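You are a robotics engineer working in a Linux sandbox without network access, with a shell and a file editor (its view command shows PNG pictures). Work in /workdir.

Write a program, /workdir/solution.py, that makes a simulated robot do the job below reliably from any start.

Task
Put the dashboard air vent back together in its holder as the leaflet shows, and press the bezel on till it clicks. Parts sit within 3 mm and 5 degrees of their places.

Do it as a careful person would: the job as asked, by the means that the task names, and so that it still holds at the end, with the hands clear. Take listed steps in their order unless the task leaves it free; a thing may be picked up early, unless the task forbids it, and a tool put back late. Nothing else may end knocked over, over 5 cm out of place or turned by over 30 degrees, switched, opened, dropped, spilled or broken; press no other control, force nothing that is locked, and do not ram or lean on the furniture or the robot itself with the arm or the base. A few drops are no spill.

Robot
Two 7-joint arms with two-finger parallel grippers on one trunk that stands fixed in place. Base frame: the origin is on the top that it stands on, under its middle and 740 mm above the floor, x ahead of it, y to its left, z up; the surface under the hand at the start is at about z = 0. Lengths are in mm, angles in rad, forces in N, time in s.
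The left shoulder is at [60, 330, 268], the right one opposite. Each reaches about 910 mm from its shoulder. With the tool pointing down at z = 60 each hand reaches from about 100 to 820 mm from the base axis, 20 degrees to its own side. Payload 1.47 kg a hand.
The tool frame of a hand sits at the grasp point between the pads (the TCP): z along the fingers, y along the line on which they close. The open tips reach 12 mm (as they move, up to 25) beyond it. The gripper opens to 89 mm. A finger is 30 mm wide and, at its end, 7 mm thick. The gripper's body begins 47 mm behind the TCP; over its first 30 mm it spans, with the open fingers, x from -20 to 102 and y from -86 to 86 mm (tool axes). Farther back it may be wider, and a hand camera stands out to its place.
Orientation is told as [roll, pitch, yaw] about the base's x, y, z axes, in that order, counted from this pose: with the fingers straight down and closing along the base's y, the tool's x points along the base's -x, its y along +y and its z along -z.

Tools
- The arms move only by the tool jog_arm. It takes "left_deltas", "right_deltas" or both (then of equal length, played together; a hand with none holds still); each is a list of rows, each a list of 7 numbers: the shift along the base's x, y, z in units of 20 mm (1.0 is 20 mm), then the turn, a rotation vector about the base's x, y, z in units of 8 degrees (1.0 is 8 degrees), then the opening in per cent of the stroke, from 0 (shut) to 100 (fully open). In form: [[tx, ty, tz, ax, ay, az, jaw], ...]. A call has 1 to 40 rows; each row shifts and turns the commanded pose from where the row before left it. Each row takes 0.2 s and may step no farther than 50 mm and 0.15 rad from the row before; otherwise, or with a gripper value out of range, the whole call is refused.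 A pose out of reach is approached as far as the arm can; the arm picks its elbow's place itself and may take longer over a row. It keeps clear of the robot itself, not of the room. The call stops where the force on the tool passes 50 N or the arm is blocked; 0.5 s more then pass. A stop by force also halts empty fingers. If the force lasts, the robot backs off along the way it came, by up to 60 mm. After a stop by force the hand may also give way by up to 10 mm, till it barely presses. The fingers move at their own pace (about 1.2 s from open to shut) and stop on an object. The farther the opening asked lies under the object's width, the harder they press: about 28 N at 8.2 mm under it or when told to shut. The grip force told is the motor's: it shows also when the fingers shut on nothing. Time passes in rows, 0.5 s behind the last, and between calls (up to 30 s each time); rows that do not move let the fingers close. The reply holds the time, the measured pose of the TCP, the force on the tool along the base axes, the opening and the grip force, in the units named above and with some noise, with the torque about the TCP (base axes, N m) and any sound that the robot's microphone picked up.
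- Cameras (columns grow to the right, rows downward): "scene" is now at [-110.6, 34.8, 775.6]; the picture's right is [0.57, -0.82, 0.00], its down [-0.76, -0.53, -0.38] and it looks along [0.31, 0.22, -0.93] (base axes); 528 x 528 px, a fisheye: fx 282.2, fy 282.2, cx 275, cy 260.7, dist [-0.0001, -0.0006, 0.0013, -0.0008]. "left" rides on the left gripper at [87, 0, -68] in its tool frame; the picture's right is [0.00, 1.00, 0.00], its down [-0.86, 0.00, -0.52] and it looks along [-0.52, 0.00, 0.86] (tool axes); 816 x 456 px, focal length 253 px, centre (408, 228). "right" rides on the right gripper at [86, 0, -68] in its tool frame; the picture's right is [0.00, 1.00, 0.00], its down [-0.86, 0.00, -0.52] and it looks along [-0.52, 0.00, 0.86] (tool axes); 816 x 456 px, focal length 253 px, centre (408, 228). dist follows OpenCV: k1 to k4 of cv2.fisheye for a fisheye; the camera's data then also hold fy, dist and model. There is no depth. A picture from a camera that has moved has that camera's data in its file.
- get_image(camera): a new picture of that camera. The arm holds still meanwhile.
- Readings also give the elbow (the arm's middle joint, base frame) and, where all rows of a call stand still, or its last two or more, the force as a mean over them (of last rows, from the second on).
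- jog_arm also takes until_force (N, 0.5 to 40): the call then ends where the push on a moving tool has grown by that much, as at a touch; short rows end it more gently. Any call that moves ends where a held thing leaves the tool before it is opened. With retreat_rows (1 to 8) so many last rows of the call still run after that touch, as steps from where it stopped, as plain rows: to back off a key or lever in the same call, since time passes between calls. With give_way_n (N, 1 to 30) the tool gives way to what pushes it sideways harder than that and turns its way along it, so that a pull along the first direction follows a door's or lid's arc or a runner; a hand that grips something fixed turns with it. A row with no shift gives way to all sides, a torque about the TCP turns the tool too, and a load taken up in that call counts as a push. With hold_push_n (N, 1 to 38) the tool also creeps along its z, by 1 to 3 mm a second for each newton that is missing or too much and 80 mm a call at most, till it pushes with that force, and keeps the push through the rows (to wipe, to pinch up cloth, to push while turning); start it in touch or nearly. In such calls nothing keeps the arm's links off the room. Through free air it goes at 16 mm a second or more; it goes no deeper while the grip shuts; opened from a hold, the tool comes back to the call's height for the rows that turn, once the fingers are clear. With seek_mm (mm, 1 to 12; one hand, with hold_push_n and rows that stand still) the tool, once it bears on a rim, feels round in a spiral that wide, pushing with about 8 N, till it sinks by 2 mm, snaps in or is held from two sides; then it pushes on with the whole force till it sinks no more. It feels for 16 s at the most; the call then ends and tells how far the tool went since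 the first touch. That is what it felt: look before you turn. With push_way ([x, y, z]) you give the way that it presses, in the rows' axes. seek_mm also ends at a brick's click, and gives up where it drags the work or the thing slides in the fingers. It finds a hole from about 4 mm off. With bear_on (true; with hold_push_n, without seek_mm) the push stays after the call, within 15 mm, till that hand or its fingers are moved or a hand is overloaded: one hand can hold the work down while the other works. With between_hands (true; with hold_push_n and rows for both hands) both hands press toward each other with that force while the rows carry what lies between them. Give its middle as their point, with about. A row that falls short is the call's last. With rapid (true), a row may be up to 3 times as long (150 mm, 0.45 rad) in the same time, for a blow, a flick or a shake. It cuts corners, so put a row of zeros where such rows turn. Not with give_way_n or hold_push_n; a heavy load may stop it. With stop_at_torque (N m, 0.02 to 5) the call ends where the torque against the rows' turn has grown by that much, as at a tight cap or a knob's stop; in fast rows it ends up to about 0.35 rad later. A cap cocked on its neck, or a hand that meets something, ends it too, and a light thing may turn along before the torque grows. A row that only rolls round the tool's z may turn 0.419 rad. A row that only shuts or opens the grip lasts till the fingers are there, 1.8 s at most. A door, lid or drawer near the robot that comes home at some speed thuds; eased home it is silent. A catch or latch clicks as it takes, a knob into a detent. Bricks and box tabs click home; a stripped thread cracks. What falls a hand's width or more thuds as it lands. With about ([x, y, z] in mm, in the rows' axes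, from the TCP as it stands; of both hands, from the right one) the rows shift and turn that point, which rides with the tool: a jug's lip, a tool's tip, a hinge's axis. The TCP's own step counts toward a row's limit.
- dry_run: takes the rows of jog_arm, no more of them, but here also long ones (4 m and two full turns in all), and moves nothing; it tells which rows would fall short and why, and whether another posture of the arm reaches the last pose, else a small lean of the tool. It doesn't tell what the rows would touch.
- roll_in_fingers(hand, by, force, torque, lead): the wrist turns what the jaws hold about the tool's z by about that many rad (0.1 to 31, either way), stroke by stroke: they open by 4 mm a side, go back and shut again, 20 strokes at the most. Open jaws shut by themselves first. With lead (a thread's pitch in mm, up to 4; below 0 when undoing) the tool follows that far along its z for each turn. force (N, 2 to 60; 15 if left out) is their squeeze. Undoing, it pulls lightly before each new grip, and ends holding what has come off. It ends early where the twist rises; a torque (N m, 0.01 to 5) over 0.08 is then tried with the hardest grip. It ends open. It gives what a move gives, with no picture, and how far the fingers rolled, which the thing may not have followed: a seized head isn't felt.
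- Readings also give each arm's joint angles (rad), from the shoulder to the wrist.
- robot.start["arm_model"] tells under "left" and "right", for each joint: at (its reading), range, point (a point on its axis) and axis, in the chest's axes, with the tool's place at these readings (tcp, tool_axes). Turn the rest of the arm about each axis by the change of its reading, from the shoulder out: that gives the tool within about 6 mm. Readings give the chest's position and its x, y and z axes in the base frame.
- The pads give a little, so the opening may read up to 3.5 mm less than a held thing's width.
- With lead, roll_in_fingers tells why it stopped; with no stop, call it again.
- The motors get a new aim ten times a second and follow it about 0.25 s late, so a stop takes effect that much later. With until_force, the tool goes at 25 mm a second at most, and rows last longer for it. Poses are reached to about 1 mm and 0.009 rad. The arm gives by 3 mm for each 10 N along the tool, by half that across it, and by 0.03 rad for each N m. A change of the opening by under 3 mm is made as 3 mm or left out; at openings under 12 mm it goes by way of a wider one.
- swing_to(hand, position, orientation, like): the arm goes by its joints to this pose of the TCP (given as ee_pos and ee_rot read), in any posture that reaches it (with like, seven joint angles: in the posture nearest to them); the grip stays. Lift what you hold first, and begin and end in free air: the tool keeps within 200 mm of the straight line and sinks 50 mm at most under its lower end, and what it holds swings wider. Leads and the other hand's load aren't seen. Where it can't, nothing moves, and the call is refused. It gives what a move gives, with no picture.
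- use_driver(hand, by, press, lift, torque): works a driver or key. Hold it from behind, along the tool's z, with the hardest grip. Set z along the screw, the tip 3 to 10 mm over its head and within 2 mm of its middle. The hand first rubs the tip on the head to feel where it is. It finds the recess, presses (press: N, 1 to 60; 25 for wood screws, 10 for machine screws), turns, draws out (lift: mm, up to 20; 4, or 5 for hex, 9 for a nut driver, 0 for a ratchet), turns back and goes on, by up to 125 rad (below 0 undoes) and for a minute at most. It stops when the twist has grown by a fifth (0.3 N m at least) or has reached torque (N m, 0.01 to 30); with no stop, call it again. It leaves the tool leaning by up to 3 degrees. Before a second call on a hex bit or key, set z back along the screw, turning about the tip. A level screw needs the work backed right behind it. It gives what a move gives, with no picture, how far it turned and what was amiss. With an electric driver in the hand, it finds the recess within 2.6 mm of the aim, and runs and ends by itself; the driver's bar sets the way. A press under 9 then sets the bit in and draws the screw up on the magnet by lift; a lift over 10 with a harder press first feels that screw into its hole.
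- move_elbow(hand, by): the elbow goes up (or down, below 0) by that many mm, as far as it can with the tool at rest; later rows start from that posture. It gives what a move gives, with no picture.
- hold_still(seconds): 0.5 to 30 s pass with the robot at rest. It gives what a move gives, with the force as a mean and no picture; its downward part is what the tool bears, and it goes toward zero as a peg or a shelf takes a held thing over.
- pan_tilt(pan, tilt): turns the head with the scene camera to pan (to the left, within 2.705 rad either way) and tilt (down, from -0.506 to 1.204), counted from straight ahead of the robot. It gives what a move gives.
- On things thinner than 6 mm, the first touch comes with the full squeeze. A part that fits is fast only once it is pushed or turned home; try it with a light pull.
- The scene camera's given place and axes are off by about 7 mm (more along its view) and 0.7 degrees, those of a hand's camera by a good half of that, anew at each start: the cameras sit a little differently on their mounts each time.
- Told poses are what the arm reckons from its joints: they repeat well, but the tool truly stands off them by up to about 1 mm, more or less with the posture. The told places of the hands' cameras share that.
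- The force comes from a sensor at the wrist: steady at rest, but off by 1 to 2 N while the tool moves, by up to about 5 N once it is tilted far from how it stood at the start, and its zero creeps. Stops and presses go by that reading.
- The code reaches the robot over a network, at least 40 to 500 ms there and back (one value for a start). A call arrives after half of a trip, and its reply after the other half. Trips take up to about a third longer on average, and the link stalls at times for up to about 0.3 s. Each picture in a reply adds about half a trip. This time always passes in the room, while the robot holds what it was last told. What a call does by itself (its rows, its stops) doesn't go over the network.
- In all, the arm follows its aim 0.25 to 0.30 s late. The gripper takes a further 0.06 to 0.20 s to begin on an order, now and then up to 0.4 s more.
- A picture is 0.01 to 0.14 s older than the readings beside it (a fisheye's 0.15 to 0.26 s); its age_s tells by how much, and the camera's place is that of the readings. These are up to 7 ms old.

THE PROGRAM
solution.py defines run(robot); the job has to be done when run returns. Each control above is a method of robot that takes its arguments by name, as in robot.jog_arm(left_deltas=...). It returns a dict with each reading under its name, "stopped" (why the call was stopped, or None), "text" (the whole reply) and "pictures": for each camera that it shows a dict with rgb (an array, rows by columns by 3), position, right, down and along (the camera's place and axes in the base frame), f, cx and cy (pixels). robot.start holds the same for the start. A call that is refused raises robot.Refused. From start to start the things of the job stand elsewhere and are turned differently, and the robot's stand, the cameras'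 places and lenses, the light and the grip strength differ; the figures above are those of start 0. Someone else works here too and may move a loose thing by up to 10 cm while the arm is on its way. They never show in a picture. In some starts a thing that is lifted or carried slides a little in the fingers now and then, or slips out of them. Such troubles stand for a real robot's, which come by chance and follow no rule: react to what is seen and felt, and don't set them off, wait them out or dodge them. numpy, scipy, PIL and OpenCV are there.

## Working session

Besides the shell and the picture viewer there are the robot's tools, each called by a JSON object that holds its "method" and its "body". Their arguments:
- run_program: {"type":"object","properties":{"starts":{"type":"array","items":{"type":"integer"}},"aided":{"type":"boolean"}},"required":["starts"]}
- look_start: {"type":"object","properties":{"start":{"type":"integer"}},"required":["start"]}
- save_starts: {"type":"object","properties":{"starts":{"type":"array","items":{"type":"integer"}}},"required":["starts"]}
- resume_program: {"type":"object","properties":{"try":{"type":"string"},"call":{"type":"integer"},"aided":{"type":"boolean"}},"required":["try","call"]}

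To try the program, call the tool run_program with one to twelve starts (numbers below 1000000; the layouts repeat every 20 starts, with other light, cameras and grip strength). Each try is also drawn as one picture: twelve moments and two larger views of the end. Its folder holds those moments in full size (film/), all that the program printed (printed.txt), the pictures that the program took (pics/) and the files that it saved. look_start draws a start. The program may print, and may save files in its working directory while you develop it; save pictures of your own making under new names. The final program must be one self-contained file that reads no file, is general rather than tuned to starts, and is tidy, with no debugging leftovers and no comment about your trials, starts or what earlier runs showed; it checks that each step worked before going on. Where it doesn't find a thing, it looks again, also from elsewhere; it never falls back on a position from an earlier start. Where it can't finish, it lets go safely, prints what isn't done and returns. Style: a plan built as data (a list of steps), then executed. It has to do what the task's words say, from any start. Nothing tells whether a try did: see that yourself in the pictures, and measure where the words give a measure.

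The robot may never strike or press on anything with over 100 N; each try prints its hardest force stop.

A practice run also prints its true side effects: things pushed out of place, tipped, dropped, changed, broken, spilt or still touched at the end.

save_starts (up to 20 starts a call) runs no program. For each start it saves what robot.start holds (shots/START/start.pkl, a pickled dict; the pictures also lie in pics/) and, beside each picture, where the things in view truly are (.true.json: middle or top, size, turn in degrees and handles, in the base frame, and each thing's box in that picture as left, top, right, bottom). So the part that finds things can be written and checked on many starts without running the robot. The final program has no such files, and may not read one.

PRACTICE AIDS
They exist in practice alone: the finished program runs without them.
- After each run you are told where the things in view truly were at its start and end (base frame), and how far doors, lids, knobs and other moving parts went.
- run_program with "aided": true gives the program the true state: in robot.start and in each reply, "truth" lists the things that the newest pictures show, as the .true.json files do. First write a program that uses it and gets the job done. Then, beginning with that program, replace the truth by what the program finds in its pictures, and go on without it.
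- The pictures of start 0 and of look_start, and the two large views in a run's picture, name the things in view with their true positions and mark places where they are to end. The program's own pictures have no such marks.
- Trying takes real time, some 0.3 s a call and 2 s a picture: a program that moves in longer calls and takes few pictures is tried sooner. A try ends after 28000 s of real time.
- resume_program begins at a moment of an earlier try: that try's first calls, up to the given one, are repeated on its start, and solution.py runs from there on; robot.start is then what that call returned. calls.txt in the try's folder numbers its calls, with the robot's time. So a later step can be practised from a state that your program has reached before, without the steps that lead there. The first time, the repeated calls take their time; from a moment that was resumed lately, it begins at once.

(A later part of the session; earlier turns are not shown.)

{"method": "run_program", "body": {"starts": [3,16,2,10], "aided": true}}

```text
start 3: the program ran to its end; ended at 758 s after 473 calls; force stops 0; side effects: none; picture: runs/016_start3/film.png
truly, at the start (base frame, mm): silver slat middle [193.0, 437.0, 15.0], turned -86.0 degrees; silver slat middle [238.0, 440.0, 15.0], turned -86.0 degrees; silver slat middle [283.0, 443.0, 15.0], turned -86.0 degrees; silver slat middle [198.0, 353.0, 15.0], turned -86.0 degrees; silver slat middle [243.0, 356.0, 15.0], turned -86.0 degrees; silver slat middle [288.0, 359.0, 15.0], turned -86.0 degrees; white vane middle [187.0, -88.0, 15.0], turned -89.0 degrees; white vane middle [227.0, -88.0, 15.0], turned -89.0 degrees; red thumb wheel middle [210.0, -206.0, 22.0], turned -89.0 degrees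; black bezel middle [301.0, -121.0, 11.0], turned -89.0 degrees; air vent leaflet middle [551.0, 147.0, 133.0], turned -85.0 degrees; vent housing middle [250.0, 150.0, 51.0], turned -90.0 degrees; vent holder middle [250.0, 150.0, 19.0], turned -90.0 degrees; grey parts tray middle [255.0, -122.0, 7.0], turned -89.0 degrees; garage door section middle [826.0, 39.0, 427.0], turned to -0.0 degrees (shut 0.0, open 95.0)
truly, at the end (base frame, mm): silver slat middle [249.0, 112.0, 70.0], turned 180.0 degrees; silver slat middle [248.0, 154.0, 70.0], turned -180.0 degrees; silver slat middle [249.0, 133.0, 70.0], turned -180.0 degrees; silver slat middle [249.0, 175.0, 70.0], turned -180.0 degrees; silver slat middle [249.0, 217.0, 70.0], turned -180.0 degrees; silver slat middle [248.0, 196.0, 70.0], turned 180.0 degrees; white vane middle [260.0, 164.0, 46.0], turned -90.0 degrees; white vane middle [238.0, 164.0, 46.0], turned -90.0 degrees; red thumb wheel middle [249.0, 84.0, 74.0], turned -90.0 degrees; black bezel middle [249.0, 150.0, 84.0], turned -90.0 degrees; grey parts tray middle [255.0, -122.0, 7.0], turned -89.0 degrees; blue parts tray middle [237.0, 398.0, 6.0], turned -86.0 degrees; teal towel middle [504.0, -395.0, 20.0], its own corners [[523.0, -391.0, 1.0], [574.0, -454.0, 1.0], [517.0, -434.0, 51.0], [437.0, -300.0, 1.0]], 29% lying open
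truly, parts that move: garage door section turns from 0 (shut) to 95 (open) degrees: -0 at the start, -0 to -0 on the way, -0 at the end
Trying again, as the part slipped out of the fingers
Trying again, as the left hand cannot reach the part
Trying again, as the left hand cannot reach the part
Trying again, as the fingers did not close on the slat
Trying again, as the left hand cannot reach the part
Trying again, as the fingers did not close on the slat
Trying again, as the fingers did not close on the slat
Trying again, as the fingers did not close on the slat
Stopped, as the right hand cannot get to [250. 150. 135.]. Not done: press the bezel on till it clicks; take the hands clear

start 16: the program ran to its end; ended at 916 s after 537 calls; force stops 0; side effects: none; picture: runs/016_start16/film.png
truly, at the start (base frame, mm): silver slat middle [155.0, 532.0, 15.0], turned -90.0 degrees; silver slat middle [200.0, 532.0, 15.0], turned -90.0 degrees; silver slat middle [245.0, 532.0, 15.0], turned -90.0 degrees; silver slat middle [155.0, 448.0, 15.0], turned -90.0 degrees; silver slat middle [200.0, 448.0, 15.0], turned -90.0 degrees; silver slat middle [245.0, 448.0, 15.0], turned -90.0 degrees; white vane middle [138.0, -18.0, 15.0], turned -67.0 degrees; white vane middle [175.0, -2.0, 15.0], turned -67.0 degrees; red thumb wheel middle [204.0, -118.0, 22.0], turned -67.0 degrees; black bezel middle [256.0, -5.0, 11.0], turned -67.0 degrees; air vent leaflet middle [512.0, 170.0, 133.0], turned -87.0 degrees; garage door section middle [777.0, 139.0, 427.0], turned to -0.0 degrees (shut 0.0, open 95.0); grey parts tray middle [214.0, -23.0, 7.0], turned -67.0 degrees; vent housing middle [200.0, 250.0, 51.0], turned -90.0 degrees
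truly, at the end (base frame, mm): silver slat middle [200.0, 254.0, 70.0], turned 180.0 degrees; silver slat middle [200.0, 212.0, 70.0], turned -180.0 degrees; silver slat middle [200.0, 234.0, 70.0], turned -180.0 degrees; silver slat middle [199.0, 275.0, 70.0], turned -179.0 degrees; silver slat middle [200.0, 317.0, 70.0], turned -180.0 degrees; silver slat middle [200.0, 296.0, 70.0], turned -180.0 degrees; white vane middle [188.0, 264.0, 46.0], turned -90.0 degrees; white vane middle [210.0, 265.0, 46.0], turned -90.0 degrees; red thumb wheel middle [199.0, 183.0, 74.0], turned -90.0 degrees; black bezel middle [199.0, 250.0, 84.0], turned -90.0 degrees; blue parts tray middle [207.0, 490.0, 6.0], turned -90.0 degrees; teal towel middle [453.0, -295.0, 20.0], its own corners [[473.0, -291.0, 1.0], [523.0, -354.0, 1.0], [467.0, -334.0, 51.0], [386.0, -200.0, 1.0]], 29% lying open; grey parts tray middle [213.0, -23.0, 7.0], turned -67.0 degrees; vent housing middle [199.0, 250.0, 51.0], turned -90.0 degrees; vent holder middle [200.0, 250.0, 19.0], turned -90.0 degrees
truly, parts that move: garage door section turns from 0 (shut) to 95 (open) degrees: -0 at the start, -0 to -0 on the way, -0 at the end
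Trying again, as the right hand cannot get to [205. 264. 148.]
Trying again, as the right hand cannot get to [205. 264. 137.]
Trying again, as the right hand cannot get to [205. 264. 136.]
Trying again, as the right hand cannot get to [205. 265. 148.]
Trying again, as the right hand cannot get to [205. 264. 136.]
Trying again, as the fingers did not close on the vane
Trying again, as the fingers did not close on the vane
Trying again, as the right hand met something on its way
Trying again, as the left hand met something on its way
Trying again, as the left hand met something on its way
Trying again, as the right hand cannot get to [200. 250. 135.]
Trying again, as the right hand cannot get to [200. 250. 135.]
Trying again, as the right hand cannot get to [200. 250. 135.]
Trying again, as the right hand cannot get to [200. 250. 135.]
Stopped, as the right hand cannot get to [200. 251. 135.]. Not done: press the bezel on till it clicks; take the hands clear

start 2: the program ran to its end; ended at 517 s after 320 calls; force stops 0; side effects: none; picture: runs/016_start2/film.png
truly, at the start (base frame, mm): silver slat middle [205.0, 432.0, 15.0], turned -90.0 degrees; silver slat middle [250.0, 432.0, 15.0], turned -90.0 degrees; silver slat middle [295.0, 432.0, 15.0], turned -90.0 degrees; silver slat middle [205.0, 348.0, 15.0], turned -90.0 degrees; silver slat middle [250.0, 348.0, 15.0], turned -90.0 degrees; silver slat middle [295.0, 348.0, 15.0], turned -90.0 degrees; white vane middle [187.0, -76.0, 15.0], turned -90.0 degrees; white vane middle [227.0, -76.0, 15.0], turned -90.0 degrees; red thumb wheel middle [209.0, -194.0, 22.0], turned -90.0 degrees; black bezel middle [301.0, -110.0, 11.0], turned -90.0 degrees; air vent leaflet middle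 [530.0, 138.0, 133.0], turned -102.0 degrees; vent housing middle [250.0, 150.0, 51.0], turned -90.0 degrees; garage door section middle [826.0, 39.0, 427.0], turned to -0.0 degrees (shut 0.0, open 95.0); vent holder middle [250.0, 150.0, 19.0], turned -90.0 degrees; grey parts tray middle [255.0, -110.0, 7.0], turned -90.0 degrees
truly, at the end (base frame, mm): silver slat middle [249.0, 217.0, 70.0], turned -180.0 degrees; silver slat middle [249.0, 112.0, 70.0], turned -179.0 degrees; silver slat middle [250.0, 154.0, 70.0], turned -180.0 degrees; silver slat middle [250.0, 174.0, 70.0], turned -180.0 degrees; silver slat middle [249.0, 133.0, 70.0], turned -180.0 degrees; silver slat middle [250.0, 196.0, 70.0], turned -180.0 degrees; white vane middle [261.0, 165.0, 46.0], turned -90.0 degrees; white vane middle [239.0, 164.0, 46.0], turned -90.0 degrees; red thumb wheel middle [251.0, 83.0, 74.0], turned -90.0 degrees; black bezel middle [250.0, 149.0, 84.0], turned -90.0 degrees; grey parts tray middle [255.0, -111.0, 7.0], turned -90.0 degrees; teal towel middle [503.0, -395.0, 20.0], its own corners [[523.0, -391.0, 1.0], [573.0, -454.0, 1.0], [517.0, -434.0, 51.0], [436.0, -300.0, 1.0]], 29% lying open; blue parts tray middle [246.0, 390.0, 6.0], turned -90.0 degrees
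truly, parts that move: garage door section turns from 0 (shut) to 95 (open) degrees: -0 at the start, -0 to -0 on the way, -0 at the end
Stopped, as the right hand cannot get to [249. 150. 135.]. Not done: press the bezel on till it clicks; take the hands clear

start 10: the program ran to its end; ended at 689 s after 393 calls; force stops 0; side effects: none; picture: runs/016_start10/film.png
truly, at the start (base frame, mm): silver slat middle [198.0, 432.0, 15.0], turned -89.0 degrees; silver slat middle [243.0, 433.0, 15.0], turned -89.0 degrees; silver slat middle [288.0, 434.0, 15.0], turned -89.0 degrees; silver slat middle [200.0, 348.0, 15.0], turned -89.0 degrees; silver slat middle [245.0, 349.0, 15.0], turned -89.0 degrees; silver slat middle [290.0, 350.0, 15.0], turned -89.0 degrees; white vane middle [182.0, -105.0, 15.0], turned -77.0 degrees; white vane middle [221.0, -96.0, 15.0], turned -77.0 degrees; red thumb wheel middle [229.0, -215.0, 22.0], turned -77.0 degrees; black bezel middle [300.0, -113.0, 11.0], turned -77.0 degrees; air vent leaflet middle [539.0, 74.0, 133.0], turned -92.0 degrees; vent housing middle [250.0, 150.0, 51.0], turned -90.0 degrees; vent holder middle [250.0, 150.0, 19.0], turned -90.0 degrees; grey parts tray middle [255.0, -123.0, 7.0], turned -77.0 degrees
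truly, at the end (base frame, mm): silver slat middle [249.0, 216.0, 70.0], turned -180.0 degrees; silver slat middle [249.0, 112.0, 70.0], turned -180.0 degrees; silver slat middle [250.0, 133.0, 70.0], turned -179.0 degrees; silver slat middle [249.0, 175.0, 70.0], turned -180.0 degrees; silver slat middle [250.0, 196.0, 70.0], turned -180.0 degrees; silver slat middle [250.0, 154.0, 70.0], turned -180.0 degrees; white vane middle [239.0, 164.0, 46.0], turned -90.0 degrees; white vane middle [260.0, 164.0, 46.0], turned -90.0 degrees; red thumb wheel middle [250.0, 83.0, 74.0], turned -90.0 degrees; black bezel middle [249.0, 149.0, 84.0], turned -90.0 degrees; grey parts tray middle [256.0, -123.0, 7.0], turned -77.0 degrees; teal towel middle [503.0, -395.0, 20.0], its own corners [[523.0, -391.0, 1.0], [573.0, -454.0, 1.0], [517.0, -434.0, 51.0], [436.0, -300.0, 1.0]], 29% lying open; blue parts tray middle [241.0, 391.0, 6.0], turned -89.0 degrees
Trying again, as the left hand cannot reach the part
Trying again, as the left hand cannot reach the part
Trying again, as the left hand cannot reach the part
Stopped, as the right hand cannot get to [250. 152. 135.]. Not done: press the bezel on till it clicks; take the hands clear
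```

```bash
cd /workdir && cut -c1-210 runs/016_start2/out.txt | head -150
```

```text
   7.8 ## Done: unfold the left arm
   9.8   detect 0 housing [253.  149.3  -7.1] y-89.8 p0.0 r0.0 s0.65 | true [250.0, 150.0, 51.0] y-90.0 t0
   9.8 ## Done: find the housing in its holder
  22.1   calibrate 4 [ 2.1 -0.4 -6.7 -0.1 -0.  -0. ] [250.1 150.1   0. ] y-90.0 p0.0 r0.0
  29.0   detect 5 vane [186.4 -75.4  19. ] y90.1 p0.0 r0.0 s0.94; [226.5 -75.4  19. ] y89.9 p0.0 r0.0 s0.71; [290.2   2.6  19. ] y0.1 p0.0 r0.0 s0.54; [ 277.7 -213.1   19. ] y0.3 p0.0 r0.0 s0.45 | true [187.0, 
  36.8   detect 7 vane [187.2 -76.   19. ] y90.2 p0.0 r0.0 s0.86 | true [187.0, -76.0, 15.0] y-90.0 t0
  36.8   examine [6, 7] vane [187.  -75.9  19. ] y90.1 p0.0 r0.0 s0.83 | true [187.0, -76.0, 15.0] y-90.0 t0
  43.7   fit pick [8] vane moved [-0.2 -0.   0. ] [187.  -76.1  19. ] y90.1 p0.0 r0.0 s0.69 | true [187.0, -76.0, 15.0] y-90.0 t0
  45.9     feel ok [187.1 -76.5  39.9] ypr [-89.9  -0.1   0.2] err [-0.3 -0.2 -0. ] F [ 0.  -0.3  0.4]
  46.9     grip call 29 0 -> 3.3 q [ 1.2 -0.2 -0.1  2.9 -0.1  0.4 -0.4]
  52.8   fit insert [9] vane moved [-0.1 -0.4  0. ] [261.4 164.7 116.7] y90.3 p0.3 r-14.8 s0.58 | true [262.0, 165.0, 115.0] y-90.0 t15
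  52.8   fit see_housing [9] housing moved [0.2 0.  0. ] [250.1 149.9   0. ] y-89.9 p0.0 r0.0 s0.70 | true [250.0, 150.0, 51.0] y-90.0 t0
  54.5     feel ok [255.3 164.2 123.5] ypr [-90.   -0.2  14.8] err [ 0.  -0.5  0.8] F [0.2 0.  0.2]
  58.5     feel STOP [255.4 165.   94.3] ypr [-90.   -0.2  14.8] err [ 0.1  0.2 20.6] F [-0.6 -0.9  1.1]
  59.8     grip call 37 7.7 -> 8.1 q [ 1.3  0.3 -0.   2.  -0.4  0.7 -0. ]
  67.2   fit see_housing [10, 11] housing moved [-0.1  0.9  0. ] [251. 150.   0.] y-90.0 p0.0 r0.0 s0.73 | true [251.0, 150.0, 51.0] y-90.0 t0
  67.2   examine [10, 11] vane [262.2 166.1  50. ] y-90.0 p0.0 r0.0 s0.79 | true [262.0, 165.0, 46.0] y-90.0 t0
  67.2 ## Done: lay in vane 1
  71.5   detect 12 vane [226.5 -75.9  19. ] y90.0 p0.0 r0.0 s0.72; [289.6   1.9  19. ] y0.1 p0.0 r0.0 s0.61; [ 339.5 -154.7   19. ] y90.6 p0.0 r0.0 s0.58; [300.7 -94.1   6. ] y96.6 p-0.0 r90.0 s0.35 | true [227
  79.3   detect 14 vane [227.2 -75.6  19. ] y90.0 p0.0 r0.0 s0.95 | true [227.0, -76.0, 15.0] y-90.0 t0
  79.3   examine [13, 14] vane [227.  -75.8  19. ] y90.0 p0.0 r0.0 s0.87 | true [227.0, -76.0, 15.0] y-90.0 t0
  86.7   fit pick [15] vane moved [-0.4 -0.   0. ] [227.1 -76.2  19. ] y90.1 p0.0 r0.0 s0.73 | true [227.0, -76.0, 15.0] y-90.0 t0
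  88.9     feel ok [226.8 -76.9  40.2] ypr [-89.8   0.1   0.2] err [-0.7 -1.4 -0.3] F [ 0.  -0.6  0.2]
  90.3     grip call 55 0 -> 3.3 q [ 1.  -0.1  0.   2.8  0.   0.4 -0.6]
  96.3   fit insert [16] vane moved [-0.2 -0.2 -0. ] [240.  163.8 115.8] y90.7 p-0.4 r14.8 s0.52 | true [239.0, 163.0, 112.0] y-90.0 t15
  96.3   fit see_housing [16] housing moved [0.  0.1 0. ] [251.1 149.9   0. ] y-90.1 p0.0 r0.0 s0.72 | true [251.0, 150.0, 51.0] y-90.0 t0
  98.0     feel ok [245.3 163.6 123.7] ypr [-90.8   0.1 -14.9] err [-0.3 -1.5  0. ] F [ 0.5 -0.2  0. ]
 102.0     feel STOP [245.4 164.4  94.3] ypr [-90.8   0.1 -14.9] err [-0.2 -0.7 19.8] F [0.  0.4 0.8]
 103.3     grip call 63 7.7 -> 8.1 q [ 1.1  0.4  0.   1.9  0.3  1.  -0.6]
 110.7   fit see_housing [17, 18] housing moved [-0.1 -1.8  0. ] [249.3 150.1   0. ] y-90.0 p0.0 r0.0 s0.69 | true [249.0, 150.0, 51.0] y-90.0 t0
 110.7   examine [17, 18] vane [238.7 164.9  50. ] y-90.0 p0.0 r0.0 s0.74 | true [239.0, 165.0, 46.0] y-90.0 t0
 110.7 ## Done: lay in vane 2
 127.8   calibrate 4 [ 1.2  1.2  3.5 -0.3 -0.2 -0.2] [248.8 150.1   0. ] y-89.6 p0.0 r0.0
 134.8   detect 23 slat [248.8 432.1  19. ] y90.3 p0.0 r0.0 s0.94; [203.7 431.8  19. ] y90.4 p0.0 r0.0 s0.93; [249.2 346.9  19. ] y90.4 p0.0 r0.0 s0.82; [293.8 432.4  19. ] y90.2 p0.0 r0.0 s0.82 | true [250.0, 
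 141.9   detect 25 slat [249.7 432.1  19. ] y90.4 p0.0 r0.0 s0.83 | true [250.0, 432.0, 15.0] y-90.0 t0
 141.9   examine [24, 25] slat [249.6 431.6  19. ] y90.3 p0.0 r0.0 s0.82 | true [250.0, 432.0, 15.0] y-90.0 t0
 149.1   fit pick [26] slat moved [ 0.5 -0.6  0. ] [250.2 432.1  19. ] y91.0 p0.0 r0.0 s0.80 | true [250.0, 432.0, 15.0] y-90.0 t0
 151.3     feel ok [250.6 431.2  40.6] ypr [-89.2   0.1  -0.3] err [0.6 0.1 0.5] F [ 0.  -0.2  0. ]
 152.7     grip call 94 0 -> 3.3 q [ 1.3 -0.4 -1.6  2.7  2.4 -0.6 -1.2]
 159.6   fit insert [27] slat moved [0.  0.3 0. ] [249.8 112.9 117.2] y0.4 p-0.2 r-14.7 s0.57 | true [249.0, 112.0, 114.0] y-180.0 t15
 159.6   fit see_housing [27] housing moved [-0.2 -0.6  0. ] [248.2 150.2   0. ] y-89.6 p0.0 r0.0 s0.82 | true [249.0, 150.0, 51.0] y-90.0 t0
 161.3     feel ok [247.2 118.3 123.6] ypr [-179.6    0.2   14.6] err [0.1 0.3 0.6] F [-0.9  0.6 -0.1]
 164.5     feel ok [247.9 118.3  99.1] ypr [-179.6    0.2   14.7] err [0.4 0.5 0.4] F [ 0.3 -0.1 -0.2]
 165.8     grip call 102 7.7 -> 8.1 q [ 2.2 -0.4 -1.3  2.5  2.7 -0.6 -1.9]
 173.3   fit see_housing [28, 29] housing moved [0.8 0.  0. ] [248.2 149.4   0. ] y-89.7 p0.0 r0.0 s0.76 | true [249.0, 149.0, 51.0] y-90.0 t0
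 173.3   examine [28, 29] slat [247.7 111.8  74. ] y1.1 p0.0 r0.0 s0.87 | true [249.0, 112.0, 70.0] y-179.0 t0
 173.3 ## Done: lay in slat 1
 178.3   detect 30 slat [204.  431.8  19. ] y90.4 p0.0 r0.0 s0.93; [249.9 348.3  19. ] y90.8 p0.0 r0.0 s0.92; [294.1 432.5  19. ] y90.4 p0.0 r0.0 s0.88; [294.7 348.3  19. ] y90.4 p0.0 r0.0 s0.86 | true [205.0, 
 185.4   detect 32 slat [204.8 431.6  19. ] y90.4 p0.0 r0.0 s0.86 | true [205.0, 432.0, 15.0] y-90.0 t0
 185.4   examine [31, 32] slat [204.7 431.7  19. ] y90.4 p0.0 r0.0 s0.84 | true [205.0, 432.0, 15.0] y-90.0 t0
 192.3   fit pick [33] slat moved [-0.  -0.3  0. ] [205.1 431.7  19. ] y90.9 p0.0 r0.0 s0.75 | true [205.0, 432.0, 15.0] y-90.0 t0
 194.5     feel ok [205.5 431.6  40.5] ypr [-89.1   0.1  -0.3] err [ 0.9 -0.   0.1] F [-0.4 -0.1 -0.2]
 195.7     grip call 120 0 -> 3.3 q [ 1.1 -0.8 -1.3  2.9  2.  -0.9 -0.8]
 202.6   fit insert [34] slat moved [ 0.   0.7 -0. ] [249.2 217.7 116.7] y0.1 p-0.2 r15.1 s0.65 | true [249.0, 218.0, 113.0] y-180.0 t16
 202.6   fit see_housing [34] housing moved [0.1 1.  0. ] [249.2 149.3   0. ] y-89.7 p0.0 r0.0 s0.81 | true [249.0, 149.0, 51.0] y-90.0 t0
 204.3     feel ok [249.2 210.9 123.8] ypr [-179.8    0.2  -15.1] err [1.3 0.3 0.6] F [-0.6  0.3 -0.2]
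 207.5     feel ok [248.9 210.4  98.9] ypr [-179.9    0.2  -15.1] err [ 0.8 -0.1  0.6] F [-0.4  0.2 -0.2]
 208.8     grip call 128 7.7 -> 8.1 q [ 2.6 -0.6 -1.5  2.5  2.3 -1.1 -1.4]
 216.3   fit see_housing [35, 36] housing moved [-0.7  0.2  0. ] [249.4 150.    0. ] y-89.5 p0.0 r0.0 s0.84 | true [249.0, 150.0, 51.0] y-90.0 t0
 216.3   examine [35, 36] slat [248.5 217.5  74. ] y0.5 p0.0 r0.0 s0.84 | true [249.0, 217.0, 70.0] y-180.0 t0
 216.3 ## Done: lay in slat 2
 221.1   detect 37 slat [249.3 348.1  19. ] y90.2 p0.0 r0.0 s0.90; [293.8 432.2  19. ] y90.3 p0.0 r0.0 s0.83; [294.4 348.   19. ] y90.3 p0.0 r0.0 s0.79; [204.3 347.5  19. ] y90.3 p0.0 r0.0 s0.76 | true [250.0, 
 228.3   detect 39 slat [249.4 348.3  19. ] y90.5 p0.0 r0.0 s0.83 | true [250.0, 348.0, 15.0] y-90.0 t0
 228.3   examine [38, 39] slat [249.4 348.1  19. ] y90.4 p0.0 r0.0 s0.85 | true [250.0, 348.0, 15.0] y-90.0 t0
 234.9   fit pick [40] slat moved [-0.1 -0.8  0. ] [250.3 348.   19. ] y91.0 p0.0 r0.0 s0.74 | true [250.0, 348.0, 15.0] y-90.0 t0
 237.1     feel ok [250.5 348.2  40.4] ypr [-89.1   0.4  -0.3] err [ 0.2 -0.   0.6] F [-0.6 -0.2 -0.1]
 238.4     grip call 146 0 -> 3.3 q [ 1.6 -0.5 -1.4  2.8  2.2 -0.7 -0.5]
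 245.4   fit insert [41] slat moved [ 0.   0.1 -0. ] [249.4 134.2 116.5] y0.7 p-0.5 r-14.6 s0.61 | true [249.0, 133.0, 112.0] y-179.0 t15
 245.4   fit see_housing [41] housing moved [ 0.  -0.9  0. ] [248.4 150.    0. ] y-89.6 p0.0 r0.0 s0.81 | true [249.0, 150.0, 51.0] y-90.0 t0
 247.1     feel ok [248.8 138.3 123.6] ypr [-179.9    0.5   14.7] err [-0.3 -0.3  0.3] F [-0.3  0.  -0.1]
 250.3     feel ok [248.8 138.4  99.4] ypr [-179.4    0.5   14.7] err [-0.2 -0.7  0.8] F [-0.6  0.3 -0.1]
 251.6     grip call 154 7.7 -> 8.1 q [ 2.2 -0.8 -1.2  2.7  2.2 -0.8 -1.4]
 259.0   fit see_housing [42, 43] housing moved [ 0.  -0.4  0. ] [248.1 150.    0. ] y-89.6 p0.0 r0.0 s0.86 | true [249.0, 150.0, 51.0] y-90.0 t0
 259.0   examine [42, 43] slat [247.5 133.5  74. ] y0.5 p0.0 r0.0 s0.80 | true [249.0, 133.0, 70.0] y180.0 t0
 259.0 ## Done: lay in slat 3
 263.6   detect 44 slat [294.5 348.2  19. ] y90.4 p0.0 r0.0 s0.83; [294.  432.2  19. ] y90.3 p0.0 r0.0 s0.82; [204.6 346.4  19. ] y90.4 p0.0 r0.0 s0.79; [244.5 286.7   6. ] y-179.6 p0.0 r90.0 s0.72 | true [295.
 270.5   detect 46 slat [294.7 347.7  19. ] y90.3 p0.0 r0.0 s0.79 | true [295.0, 348.0, 15.0] y-90.0 t0
 270.5   examine [45, 46] slat [294.6 348.   19. ] y90.2 p0.0 r0.0 s0.84 | true [295.0, 348.0, 15.0] y-90.0 t0
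 277.5   fit pick [47] slat moved [-0.1 -0.1  0. ] [294.8 348.   19. ] y90.6 p0.0 r0.0 s0.82 | true [295.0, 348.0, 15.0] y-90.0 t0
 279.7     feel ok [294.5 348.3  40.1] ypr [-89.6   0.3  -0.4] err [-0.3 -0.1 -0. ] F [-0.7  0.1 -0.1]
 281.1     grip call 172 0 -> 3.3 q [ 1.8 -0.6 -1.6  2.7  2.2 -0.8 -0.5]
 288.0   fit insert [48] slat moved [0.  0.4 0. ] [247.7 196.6 116.9] y0.5 p-0.3 r15.1 s0.57 | true [247.0, 197.0, 113.0] y-179.0 t15
 288.0   fit see_housing [48] housing moved [0.2 0.7 0. ] [248.8 149.8   0. ] y-89.7 p0.0 r0.0 s0.79 | true [249.0, 150.0, 51.0] y-90.0 t0
 289.8     feel ok [248.7 190.4 123.8] ypr [-179.9    0.3  -15.1] err [-0.4 -0.3  1. ] F [-0.6 -0.1  0. ]
 291.5     feel STOP [248.5 190.3 116.4] ypr [-180.     0.3  -15.1] err [-0.7 -0.3 18.6] F [-0.6  0.1 -0.1]
 293.3     feel ok [250.  190.7 123.2] ypr [-179.4   -0.1  -14.8] err [0.1 0.1 0. ] F [-0.6  0.  -0.4]
 296.4     feel ok [250.2 190.8  98.4] ypr [-179.5   -0.1  -14.8] err [0.  0.4 0.1] F [-0.7  0.   0. ]
 297.8     grip call 183 7.7 -> 8.1 q [ 2.7 -0.8 -1.6  2.5  2.2 -1.2 -1.3]
 305.2   fit see_housing [49, 50] housing moved [-0.1 -0.1  0. ] [248.7 149.9   0. ] y-89.6 p0.0 r0.0 s0.79 | true [249.0, 150.0, 51.0] y-90.0 t0
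 305.2   examine [49, 50] slat [248.6 196.4  74. ] y0.3 p0.0 r0.0 s0.87 | true [249.0, 196.0, 70.0] y-180.0 t0
 305.2 ## Done: lay in slat 4
 310.4   detect 51 slat [293.5 431.8  19. ] y90.2 p0.0 r0.0 s0.85; [203.9 347.2  19. ] y90.2 p0.0 r0.0 s0.82; [244.3 278.4   6. ] y0.2 p0.0 r90.0 s0.57; [101.3 355.1   6. ] y-51.2 p0.0 r90.0 s0.44 | true [295.0
 318.0   detect 53 slat [293.9 431.9  19. ] y90.3 p0.0 r0.0 s0.80 | true [295.0, 432.0, 15.0] y-90.0 t0
 318.0   examine [52, 53] slat [294.1 431.7  19. ] y90.5 p0.0 r0.0 s0.79 | true [295.0, 432.0, 15.0] y-90.0 t0
 324.5   fit pick [54] slat moved [ 0.1 -0.5  0. ] [294.7 431.8  19. ] y90.5 p0.0 r0.0 s0.68 | true [295.0, 432.0, 15.0] y-90.0 t0
 326.7     feel ok [294.2 432.2  40.1] ypr [-89.2  -0.1  -0.1] err [-0.1  0.1 -0.2] F [-0.4  0.2  0.1]
 328.1     grip call 201 0 -> 3.3 q [ 1.5 -0.8 -1.6  2.6  2.  -0.9 -0.7]
 335.0   fit insert [55] slat moved [0.  0.3 0. ] [248.8 154.8 115.8] y0.7 p0.1 r-14.6 s0.47 | true [249.0, 154.0, 113.0] y-179.0 t15
 335.0   fit see_housing [55] housing moved [-0.  -0.2  0. ] [248.5 149.9   0. ] y-89.6 p0.0 r0.0 s0.81 | true [249.0, 150.0, 51.0] y-90.0 t0
 336.7     feel ok [249.6 159.2 123.3] ypr [-179.8   -0.1   14.6] err [ 0.9 -0.3 -0.2] F [-0.5  0.2  0.2]
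 339.9     feel ok [249.5 159.4  98.7] ypr [-179.8   -0.1   14.7] err [ 1.1 -0.4  0.1] F [-0.4  0.  -0.3]
 341.2     grip call 209 7.7 -> 8.1 q [ 2.2 -0.9 -1.2  2.7  2.1 -0.9 -1.4]
 348.6   fit see_housing [56, 57] housing moved [-0.1 -0.   0. ] [248.5 150.1   0. ] y-89.6 p0.0 r0.0 s0.83 | true [249.0, 150.0, 51.0] y-90.0 t0
 348.6   examine [56, 57] slat [248.1 154.7  74. ] y0.2 p0.0 r0.0 s0.82 | true [249.0, 155.0, 70.0] y180.0 t0
 348.6 ## Done: lay in slat 5
 353.4   detect 58 slat [203.9 347.   19. ] y90.4 p0.0 r0.0 s0.75; [244.8 277.9   6. ] y0.5 p0.0 r90.0 s0.42; [103.  366.6   6. ] y130.6 p0.0 r90.0 s0.41; [121.6 320.2  19. ] y70.9 p0.0 r0.0 s0.38 | true [204.0
 357.6     ! call 218 left hand out of reach, approached as far as the arm can: row 10 (row 10: the arm would meet the robot's body; short by 3.0 mm and 0.035 rad)
 360.3     ! call 220 left hand out of reach, approached as far as the arm can: row 10 (row 10: the arm would meet the robot's body; short by 2.0 mm and 0.122 rad)
 360.3   detect 60 slat [203.9 348.   19. ] y90.3 p0.0 r0.0 s0.70 | true [204.0, 348.0, 15.0] y-90.0 t0
 360.3   examine [59, 60] slat [203.9 348.2  19. ] y90.3 p0.0 r0.0 s0.80 | true [204.0, 348.0, 15.0] y-90.0 t0
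 360.3     dry left hand would fall short: row 1, 2, 3 (row 1: the arm would meet the robot's body; short by 34.0 mm and 0.07 rad; no clear posture reaches the last pose from here; it d
 360.3     dry left hand would fall short: row 1, 2, 3 (row 1: the arm would meet the robot's body; short by 34.0 mm and 0.087 rad; no clear posture reaches the last pose from here; it 
 360.3     dry left hand would fall short: row 1, 2, 3 (row 1: the arm would meet the robot's body; short by 24.0 mm and 0.07 rad; no clear posture reaches the last pose from here; it d
 360.3     dry left hand would fall short: row 1, 2, 3 (row 1: the arm would meet the robot's body; short by 34.0 mm and 0.122 rad; no clear posture reaches the last pose from here; it 
 360.3     dry left hand would fall short: row 1, 2, 3 (row 1: the arm would meet the robot's body; short by 19.0 mm and 0.07 rad; another posture of the arm reaches the last pose)
 360.3     dry left hand would fall short: row 1, 2, 3, 4 (row 1: the arm would meet the robot's body; short by 23.0 mm and 0.105 rad; no clear posture reaches the last pose from here)
 367.5   fit pick [61] slat moved [-0.1  0.2  0. ] [203.7 348.1  19. ] y90.2 p0.0 r0.0 s0.81 | true [204.0, 348.0, 15.0] y-90.0 t0
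 369.7     feel ok [209.2 348.4  39.6] ypr [-90.   -0.2 -15. ] err [-0.3  0.2 -0. ] F [-0.4 -0.3  0.2]
 370.9     grip call 233 0 -> 3.6 q [ 1.8 -0.6 -1.6  2.7  2.4 -0.8 -0.7]
 377.8   fit insert [62] slat moved [-0.   0.4 -0. ] [247.9 175.8 116.5] y0.3 p0.1 r14.9 s0.56 | true [248.0, 176.0, 113.0] y-180.0 t14
 377.8   fit see_housing [62] housing moved [-0.2  0.3  0. ] [248.7 150.3   0. ] y-89.7 p0.0 r0.0 s0.80 | true [249.0, 150.0, 51.0] y-90.0 t0
 379.6     feel ok [248.1 170.  124. ] ypr [-179.7   -0.1  -14.9] err [-0.9 -0.1  0.8] F [-0.9  0.5  0. ]
 381.3     feel STOP [248.1 169.3 116.8] ypr [-179.7   -0.1  -14.8] err [-1.1 -0.7 18.7] F [-0.8 -0.2  0.3]
 383.1     feel ok [250.  169.5 123.4] ypr [-179.7   -0.1  -14.9] err [ 0.4 -0.   0.1] F [-0.3  0.1  0. ]
 386.3     feel ok [249.7 169.7  98.5] ypr [-179.7   -0.1  -14.9] err [-0.1 -0.2  0.1] F [-0.3  0.1 -0.3]
 387.6     grip call 244 7.7 -> 8.1 q [ 2.8 -0.7 -1.6  2.4  2.3 -1.2 -1.3]
 395.0   fit see_housing [63, 64] housing moved [ 0.2 -0.1  0. ] [248.7 150.1   0. ] y-89.6 p0.0 r0.0 s0.83 | true [249.0, 150.0, 51.0] y-90.0 t0
 395.0   examine [63, 64] slat [248.4 175.4  74. ] y0.8 p0.0 r0.0 s0.87 | true [249.0, 175.0, 70.0] y-180.0 t0
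 395.0 ## Done: lay in slat 6
 402.9   detect 65 thumb wheel [ 209.1 -193.9   22. ] y93.0 p0.0 r0.0 s0.62 | true [209.0, -194.0, 22.0] y-90.0 t6
 414.6   detect 67 thumb wheel [ 208.4 -193.8   22. ] y87.0 p0.0 r0.0 s0.53 | true [209.0, -194.0, 22.0] y-90.0 t6
 414.6   examine [66, 67] thumb wheel [ 208.7 -194.8   21. ] y91.3 p3.7 r0.1 s0.66 | true [209.0, -194.0, 22.0] y-90.0 t6
 424.0   fit pick [68] thumb wheel moved [0.2 1.1 0. ] [ 207.6 -194.6   21. ] y92.1 p3.7 r0.2 s0.60 | true [209.0, -194.0, 22.0] y-90.0 t6
 426.2     feel ok [ 208.  -192.4   50.7] ypr [-177.8    0.     3.8] err [ 0.7 -0.2 -1.9] F [-0.3 -0.2 -0.1]
 427.6     grip call 263 0 -> 12.0 q [ 0.5 -0.6  0.4  3.1  0.3  0.7  0.6]
 433.2   fit insert [69] thumb wheel moved [ 0.5 -0.   0.1] [249.8  84.7 114.4] y90.9 p0.2 r-0.1 s0.52 | true [251.0, 84.0, 115.0] y-89.0 t6
 433.2   fit see_housing [69] housing moved [-0.3  0.6  0. ] [249.2 150.4   0. ] y-90.0 p0.0 r0.0 s0.68 | true [249.0, 150.0, 51.0] y-90.0 t0
 435.3     feel ok [249.8  84.  121.8] ypr [-180.     0.1    0.2] err [ 0.5  0.3 -1.1] F [-0.4 -0.1  0.4]
 437.5     feel STOP [250.   84.1 110.8] ypr [-180.1    0.1    0.1] err [0.5 0.3 8.5] F [-0.2 -0.2  0.4]
 439.3     feel ok [249.8  82.1 121.9] ypr [-180.1    0.1    0.1] err [ 0.1 -0.8  0.5] F [-0.1 -0.6 -0.1]
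 441.0     feel STOP [249.9  82.7 113.4] ypr [-180.1    0.1    0.1] err [ 0.2 -0.4 12. ] F [-0.4 -0.2 -0.2]
 442.8     feel ok [250.   85.2 121.6] ypr [-179.5   -0.1   -0.3] err [ 0.1 -0.2  0.5] F [ 0.4 -0.3  0.4]
 445.3     feel STOP [250.5  84.9 106.5] ypr [-179.6   -0.1   -0.3] err [ 0.8 -0.3  5. ] F [-0.5 -1.   0.4]
 446.8     grip call 277 17.4 -> 16.8 q [ 0.5  0.2  0.7  2.3 -0.2  0.8  1.2]
 453.0   fit see_housing [70, 71] housing moved [-0.1  0.5  0. ] [249.8 150.5   0. ] y-89.6 p0.0 r0.0 s0.70 | true [250.0, 150.0, 51.0] y-90.0 t0
 453.0   examine [70, 71] thumb wheel [250.3  84.6  74. ] y-89.5 p0.0 r0.0 s0.63 | true [251.0, 84.0, 74.0] y-90.0 t15
 453.0 ## Done: lay in the thumb wheel
 456.4   detect 72 bezel [ 299.9 -110.4   11. ] y-89.9 p0.0 r0.0 s0.58; [300.6 -82.   11. ] y-90.7 p0.0 r0.0 s0.52 | true [301.0, -111.0, 11.0] y-90.0 t0
 463.3   detect 74 bezel [ 301.1 -110.9   11. ] y-89.4 p0.0 r0.0 s0.59 | true [301.0, -111.0, 11.0] y-90.0 t0
 463.3   examine [73, 74] bezel [ 301.3 -110.9   11. ] y-89.6 p0.0 r0.0 s0.65 | true [301.0, -111.0, 11.0] y-90.0 t0
```

```bash
cd /workdir && cut -c1-230 runs/016_start2/out.txt | sed -n '150,200p'; echo; echo ======16; grep -v "detect\|fit \|examine" runs/016_start16/out.txt | cut -c1-220 | head -90
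```

```text
 463.3   examine [73, 74] bezel [ 301.3 -110.9   11. ] y-89.6 p0.0 r0.0 s0.65 | true [301.0, -111.0, 11.0] y-90.0 t0
 470.4   fit pick [75] bezel moved [ 0.7 -0.1  0. ] [ 301.3 -111.6   11. ] y-89.5 p0.0 r0.0 s0.58 | true [301.0, -111.0, 11.0] y-90.0 t0
 472.6     feel ok [ 300.9 -111.4   27.5] ypr [-89.6  -0.1   0.2] err [-1.2  0.3 -0.9] F [-0.2 -0.3  0.2]
 474.5     grip call 295 0 -> 60.0 q [ 0.1 -0.   0.6  2.8  0.   0.4 -0.9]
 480.9   fit insert [76] bezel moved [-0.1 -0.2 -0.7] [248.9 150.9 114.2] y-89.3 p-0.6 r-0.2 s0.68 | true [249.0, 151.0, 115.0] y-90.0 t0
 480.9   fit see_housing [76] housing moved [0.4 0.2 0. ] [249.9 150.1   0. ] y-89.5 p0.0 r0.0 s0.68 | true [250.0, 150.0, 51.0] y-90.0 t0
 482.6     feel ok [249.2 149.8 118.3] ypr [-90.1  -0.2   0.1] err [-1.4 -0.1 -0.6] F [ 0.  -0.4 -0.2]
 485.3     feel STOP [250.4 150.3 101.4] ypr [-90.1  -0.1   0.1] err [-0.4  0.1  2.4] F [-0.2 -0.8  1.1]
 486.3     grip call 303 69.2 -> 69.3 q [ 0.5  0.4  0.8  2.  -0.4  0.9 -0.1]
 493.5   examine [77, 78] bezel [250.2 150.3  85. ] y-90.1 p0.0 r0.0 s0.57 | true [250.0, 150.0, 85.0] y-90.0 t0
 493.5 ## Done: lay the bezel on, its small window over the wheel
 500.8     feel STOP [249.2 150.1 104.2] ypr [-147.6   -0.1    0. ] err [-1.3 -0.1  6.2] F [ 0.  -0.6  1.2]
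 508.7     ! call 316 heard: snap
 510.3 ## Stopped, as the right hand cannot get to [249. 150. 135.]. Not done: press the bezel on till it clicks; take the hands clear
 516.5 END [(' slat', [249.0, 217.0, 70.0], 0), (' slat', [249.0, 112.0, 70.0], 0), (' slat', [250.0, 154.0, 70.0], 0), (' slat', [250.0, 174.0, 70.0], 0), (' slat', [249.0, 133.0, 70.0], 0), (' slat', [250.0, 196.0, 70.0], 0), ('

======16
   8.2 ## Done: unfold the left arm
   9.9 ## Done: find the housing in its holder
  22.6   calibrate 4 [ 1.5  5.1 -1.5  0.2 -0.  -0.3] [199.6 249.5   0. ] y-90.2 p0.0 r0.0
  46.7     feel ok [138.1 -18.7  40.8] ypr [-66.9   0.2   0. ] err [0.4 0.3 0.6] F [ 0.1 -0.1  0.3]
  48.1     grip call 29 0 -> 3.2 q [ 1.5 -0.1 -0.2  2.8 -0.   0.4 -0.6]
  52.9     ! call 32 right hand out of reach, approached as far as the arm can: row 7 (row 7: the arm would meet the other arm; short by 9.0 mm and 0.017 rad)
  52.9 ## Trying again, as the right hand cannot get to [205. 264. 148.]
  62.1     feel STOP [137.1 -19.5  48.9] ypr [-67.2   0.3  -0.1] err [-0.5 -0.7 28.9] F [ 0.1 -0.1  0.1]
  63.4     grip call 36 7.7 -> 8.0 q [ 1.5 -0.1 -0.1  2.8 -0.   0.5 -0.6]
  98.8     feel ok [173.8  -3.1  40.9] ypr [-67.   -0.1  -0.1] err [-0.4 -0.1 -0.1] F [ 0.  -0.1  0.3]
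 100.0     grip call 54 0 -> 3.2 q [ 1.2 -0.   0.1  2.7 -0.   0.5 -0.7]
 104.8     ! call 57 right hand out of reach, approached as far as the arm can: row 7 (row 7: the arm would meet the other arm; short by 13.0 mm and 0.017 rad)
 105.6     ! call 58 right hand out of reach, approached as far as the arm can: row 1 (row 1: the arm would meet the other arm; short by 4.0 mm and 0.0 rad)
 105.6 ## Trying again, as the right hand cannot get to [205. 264. 137.]
 114.0     feel STOP [173.8  -3.   39. ] ypr [-67.3   0.2   0.1] err [-0.1  0.2 19. ] F [-0.2  0.1  0.8]
 115.3     grip call 62 7.7 -> 8.0 q [ 1.1 -0.   0.1  2.7  0.   0.4 -0.7]
 150.1     feel ok [173.6  -4.1  39.9] ypr [-67.7  -0.3  -0.1] err [-0.9 -1.1 -0.5] F [ 0.  -0.1  0. ]
 151.3     grip call 80 0 -> 3.2 q [ 0.9 -0.   0.3  2.7  0.   0.5 -0.7]
 156.2     ! call 83 right hand out of reach, approached as far as the arm can: row 7 (row 7: the arm would meet the other arm; short by 12.0 mm and 0.017 rad)
 157.0     ! call 84 right hand out of reach, approached as far as the arm can: row 1 (row 1: the arm would meet the other arm; short by 4.0 mm and 0.0 rad)
 157.0 ## Trying again, as the right hand cannot get to [205. 264. 136.]
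 165.2     feel STOP [174.   -2.8  40. ] ypr [-67.5  -0.1   0. ] err [ 0.2  0.5 20. ] F [-0.1 -0.4  1.1]
 166.5     grip call 88 7.7 -> 8.0 q [ 0.9 -0.   0.4  2.7  0.   0.5 -0.7]
 201.1     feel ok [136.3 -17.9  40.6] ypr [-67.6   0.1   0.2] err [-1.   0.1  0.1] F [-0.2 -0.1  0.3]
 202.5     grip call 106 0 -> 3.2 q [ 0.7 -0.1  0.6  2.8  0.1  0.4 -0.7]
 207.3     ! call 109 right hand out of reach, approached as far as the arm can: row 7 (row 7: the arm would meet the other arm; short by 14.0 mm and 0.017 rad)
 207.3 ## Trying again, as the right hand cannot get to [205. 265. 148.]
 215.2     feel STOP [137.  -17.8  46.5] ypr [-67.9   0.    0.1] err [ 0.1  0.3 26.5] F [-0.3 -0.1  0.9]
 216.5     grip call 113 7.7 -> 8.0 q [ 0.7 -0.1  0.7  2.8  0.2  0.5 -0.8]
 248.5     feel ok [173.5  -3.2  40.2] ypr [-68.   -0.1  -0.1] err [-0.1 -1.6  0.1] F [0.  0.2 0.4]
 249.7     grip call 131 0 -> 3.2 q [ 0.2 -0.   1.   2.7  0.   0.5 -0.7]
 254.6     ! call 134 right hand out of reach, approached as far as the arm can: row 7 (row 7: the arm would meet the other arm; short by 12.0 mm and 0.017 rad)
 255.4     ! call 135 right hand out of reach, approached as far as the arm can: row 1 (row 1: the arm would meet the other arm; short by 4.0 mm and 0.0 rad)
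 255.4 ## Trying again, as the right hand cannot get to [205. 264. 136.]
 263.3     feel STOP [172.8  -2.7  48. ] ypr [-67.6   0.3   0.1] err [-0.2 -0.3 28. ] F [-0.1  0.4  1. ]
 264.6     grip call 139 7.7 -> 8.0 q [ 0.1 -0.1  1.1  2.7  0.2  0.5 -0.8]
 270.0     dry left hand would fall short: row 7 (row 7: the arm would meet the robot's body; short by 5.0 mm and 0.0 rad; another posture of the arm reaches the last pose)
 280.8   calibrate 3 [-1.5 -0.4 -7.4 -0.4 -0.5 -0.2] [201.3 249.8   0. ] y-89.8 p0.0 r0.0
 314.3     feel ok [201.3 491.2  40.9] ypr [-90.1   0.2   0.1] err [-0.1  0.1  0.6] F [ 0.4  0.3 -0.4]
 315.5     grip call 168 0 -> 0.0 q [ 0.9 -0.9 -1.4  2.8  1.9 -1.  -1. ]
 316.5     grip call 169 13 -> 12.8 q [ 0.9 -0.9 -1.4  2.8  1.9 -1.  -1. ]
 316.5 ## Trying again, as the fingers did not close on the vane
 347.3     feel ok [200.7 491.6  40.6] ypr [-90.    0.   -0.2] err [-0.4 -0.   0.2] F [ 0.9  0.5 -0.6]
 348.5     grip call 186 0 -> 0.0 q [ 1.  -0.9 -1.5  2.8  1.9 -1.  -1. ]
 349.7     grip call 187 13 -> 12.8 q [ 1.  -0.9 -1.5  2.8  1.9 -1.  -1. ]
 349.7 ## Trying again, as the fingers did not close on the vane
 384.1     feel ok [172.1  -0.   42.2] ypr [-67.6  -0.2  -0.1] err [-0.3 -0.   1. ] F [-0.1  0.1  0.4]
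 385.5     grip call 205 0 -> 3.2 q [-0.4  0.3  1.5  2.7 -0.6  0.5 -0.3]
 393.7     feel ok [204.4 264.3 124.9] ypr [-89.9   0.   14.7] err [ 0.1 -0.2  1. ] F [-0.3 -0.4  0.1]
 397.7     feel STOP [204.4 264.3  94.5] ypr [-90.    0.   14.7] err [ 0.2 -0.2 19.8] F [-0.6 -0.4  0.5]
 399.0     grip call 213 7.7 -> 8.0 q [-1.  -0.8  2.2  1.6  0.5  0.9 -0.5]
 406.7 ## Done: lay in vane 1
 427.5     feel ok [137.5 -18.5  41.2] ypr [-67.8  -0.1   0. ] err [-0.3 -0.   0.4] F [0.1 0.1 0.3]
 428.7     grip call 231 0 -> 3.2 q [-0.6  0.2  1.8  2.8 -0.5  0.5 -0.3]
 437.0     feel ok [195.2 264.5 124.1] ypr [-89.7  -0.1 -14.7] err [-0.1  0.4 -0. ] F [0.1 0.6 0.5]
 441.1     feel STOP [194.8 264.2  94.8] ypr [-89.3  -0.1 -14.8] err [-0.2 -0.  19.4] F [-0.1  0.2  1.1]
 442.4     grip call 239 7.7 -> 8.0 q [ 0.7  0.9  0.8  1.5 -0.4  1.1 -0.1]
 446.4     ! call 242 stopped in row 7 (left hand): the arm was blocked (arm near the other arm); the commanded pose is now the measured one
 446.4 ## Trying again, as the right hand met something on its way
 447.2     ! call 243 right hand out of reach, approached as far as the arm can: row 1 (row 1: the arm would meet the other arm; short by 2.0 mm and 0.105 rad)
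 448.2     ! call 245 right hand out of reach, approached as far as the arm can: row 1 (row 1: the arm would meet the other arm; short by 1.0 mm and 0.122 rad)
 448.2 ## Done: lay in vane 2
 471.2     feel ok [200.2 532.6  40.2] ypr [-88.7  -0.2   0.3] err [-1.  -0.1 -0. ] F [ 0.9  0.4 -0.4]
 472.2     grip call 259 0 -> 3.2 q [ 0.9 -0.6 -1.6  2.6  2.2 -0.7 -1.4]
 480.9     feel ok [200.3 219.  123.4] ypr [-179.5    0.1   15. ] err [-1.1 -0.2  0.7] F [ 0.8  0.3 -0.5]
 482.6     feel STOP [200.5 219.  116.4] ypr [-179.5    0.1   15.1] err [-1.   0.1 18.4] F [ 0.7  0.4 -0.5]
 484.4     feel ok [201.9 218.4 123.6] ypr [-179.5    0.1   15.1] err [-0.1 -0.2  0.5] F [ 0.5  0.2 -0.7]
 486.1     feel STOP [202.7 218.5 116.6] ypr [-179.5    0.1   15.1] err [ 0.6 -0.4 18.5] F [ 0.6  0.2 -0.2]
 487.9     feel ok [199.5 218.2 123.5] ypr [-179.5   -0.3   14.8] err [-0.3 -0.   0. ] F [ 1.1  0.1 -0.9]
 491.2     feel ok [199.3 218.2  98.1] ypr [-179.5   -0.3   14.8] err [-0.5 -0.6 -0.3] F [ 0.9  0.1 -0.6]
 492.5     grip call 273 7.7 -> 8.0 q [ 1.5 -0.7 -0.8  2.9  2.6 -0.7 -1.9]
 499.9 ## Done: lay in slat 1
 519.6     feel ok [201.1 447.8  40.8] ypr [-89.8  -0.1   0.1] err [-0.5 -0.6  0.8] F [ 0.7  0.1 -0.2]
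 521.0     grip call 291 0 -> 3.2 q [ 0.8 -0.3 -1.3  2.8  2.5 -0.5 -1.5]
 529.8     feel ok [200.6 310.7 124.3] ypr [-179.6   -0.1  -14.8] err [-0.6 -0.4  1. ] F [ 1.   0.5 -0.4]
 531.7     feel STOP [200.8 310.2 116.4] ypr [-179.6   -0.1  -14.7] err [-0.5 -0.9 17.7] F [ 0.8  0.3 -0.3]
 533.5     feel ok [202.4 311.3 124. ] ypr [-179.6    0.2  -15.1] err [0.  0.5 0.2] F [ 0.7  0.1 -0.6]
 535.2     feel STOP [202.5 311.  116.9] ypr [-179.6    0.2  -15.1] err [ 0.3  0.3 17.8] F [0.4 0.4 0.1]
 537.1     feel ok [199.7 311.3 124.4] ypr [-180.1   -0.1  -14.7] err [-0.3  0.5  0.2] F [ 0.7  0.2 -0.7]
 540.3     feel ok [199.4 311.3  99.3] ypr [-179.8   -0.2  -14.9] err [-0.6  0.6  0.2] F [ 0.7  0.2 -0.4]
 541.6     grip call 305 7.7 -> 8.0 q [ 1.3 -0.3 -0.6  2.8  2.7 -0.8 -2. ]
 546.1     ! call 308 stopped in row 9 (left hand): the arm was blocked (arm near the robot's body); the commanded pose is now the measured one
 546.1 ## Trying again, as the left hand met something on its way
 547.1     ! call 309 left hand out of reach, approached as far as the arm can: row 2 (row 2: the arm would meet the robot's body; short by 1.0 mm and 0.122 rad)
 549.4 ## Done: lay in slat 2
 570.1     feel ok [247.  531.5  40.3] ypr [-89.7  -0.2   0.1] err [ 0.5 -0.1 -0.5] F [ 0.9  0.2 -0.6]
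 571.5     grip call 324 0 -> 3.2 q [ 1.2 -0.7 -1.7  2.5  2.1 -0.8 -1.3]
 580.3     feel ok [201.7 240.1 124. ] ypr [-179.6    0.1   15. ] err [1.4 0.1 0. ] F [ 0.7  0.2 -0.6]
 582.1     feel STOP [201.3 240.1 116.2] ypr [-179.6    0.1   15. ] err [ 1.1  0.3 17.8] F [ 0.7  0.  -0.2]
 583.9     feel ok [201.7 240.3 123.9] ypr [-179.6    0.1   15. ] err [-0.1  0.5  0.7] F [ 0.9  0.  -0.5]
```

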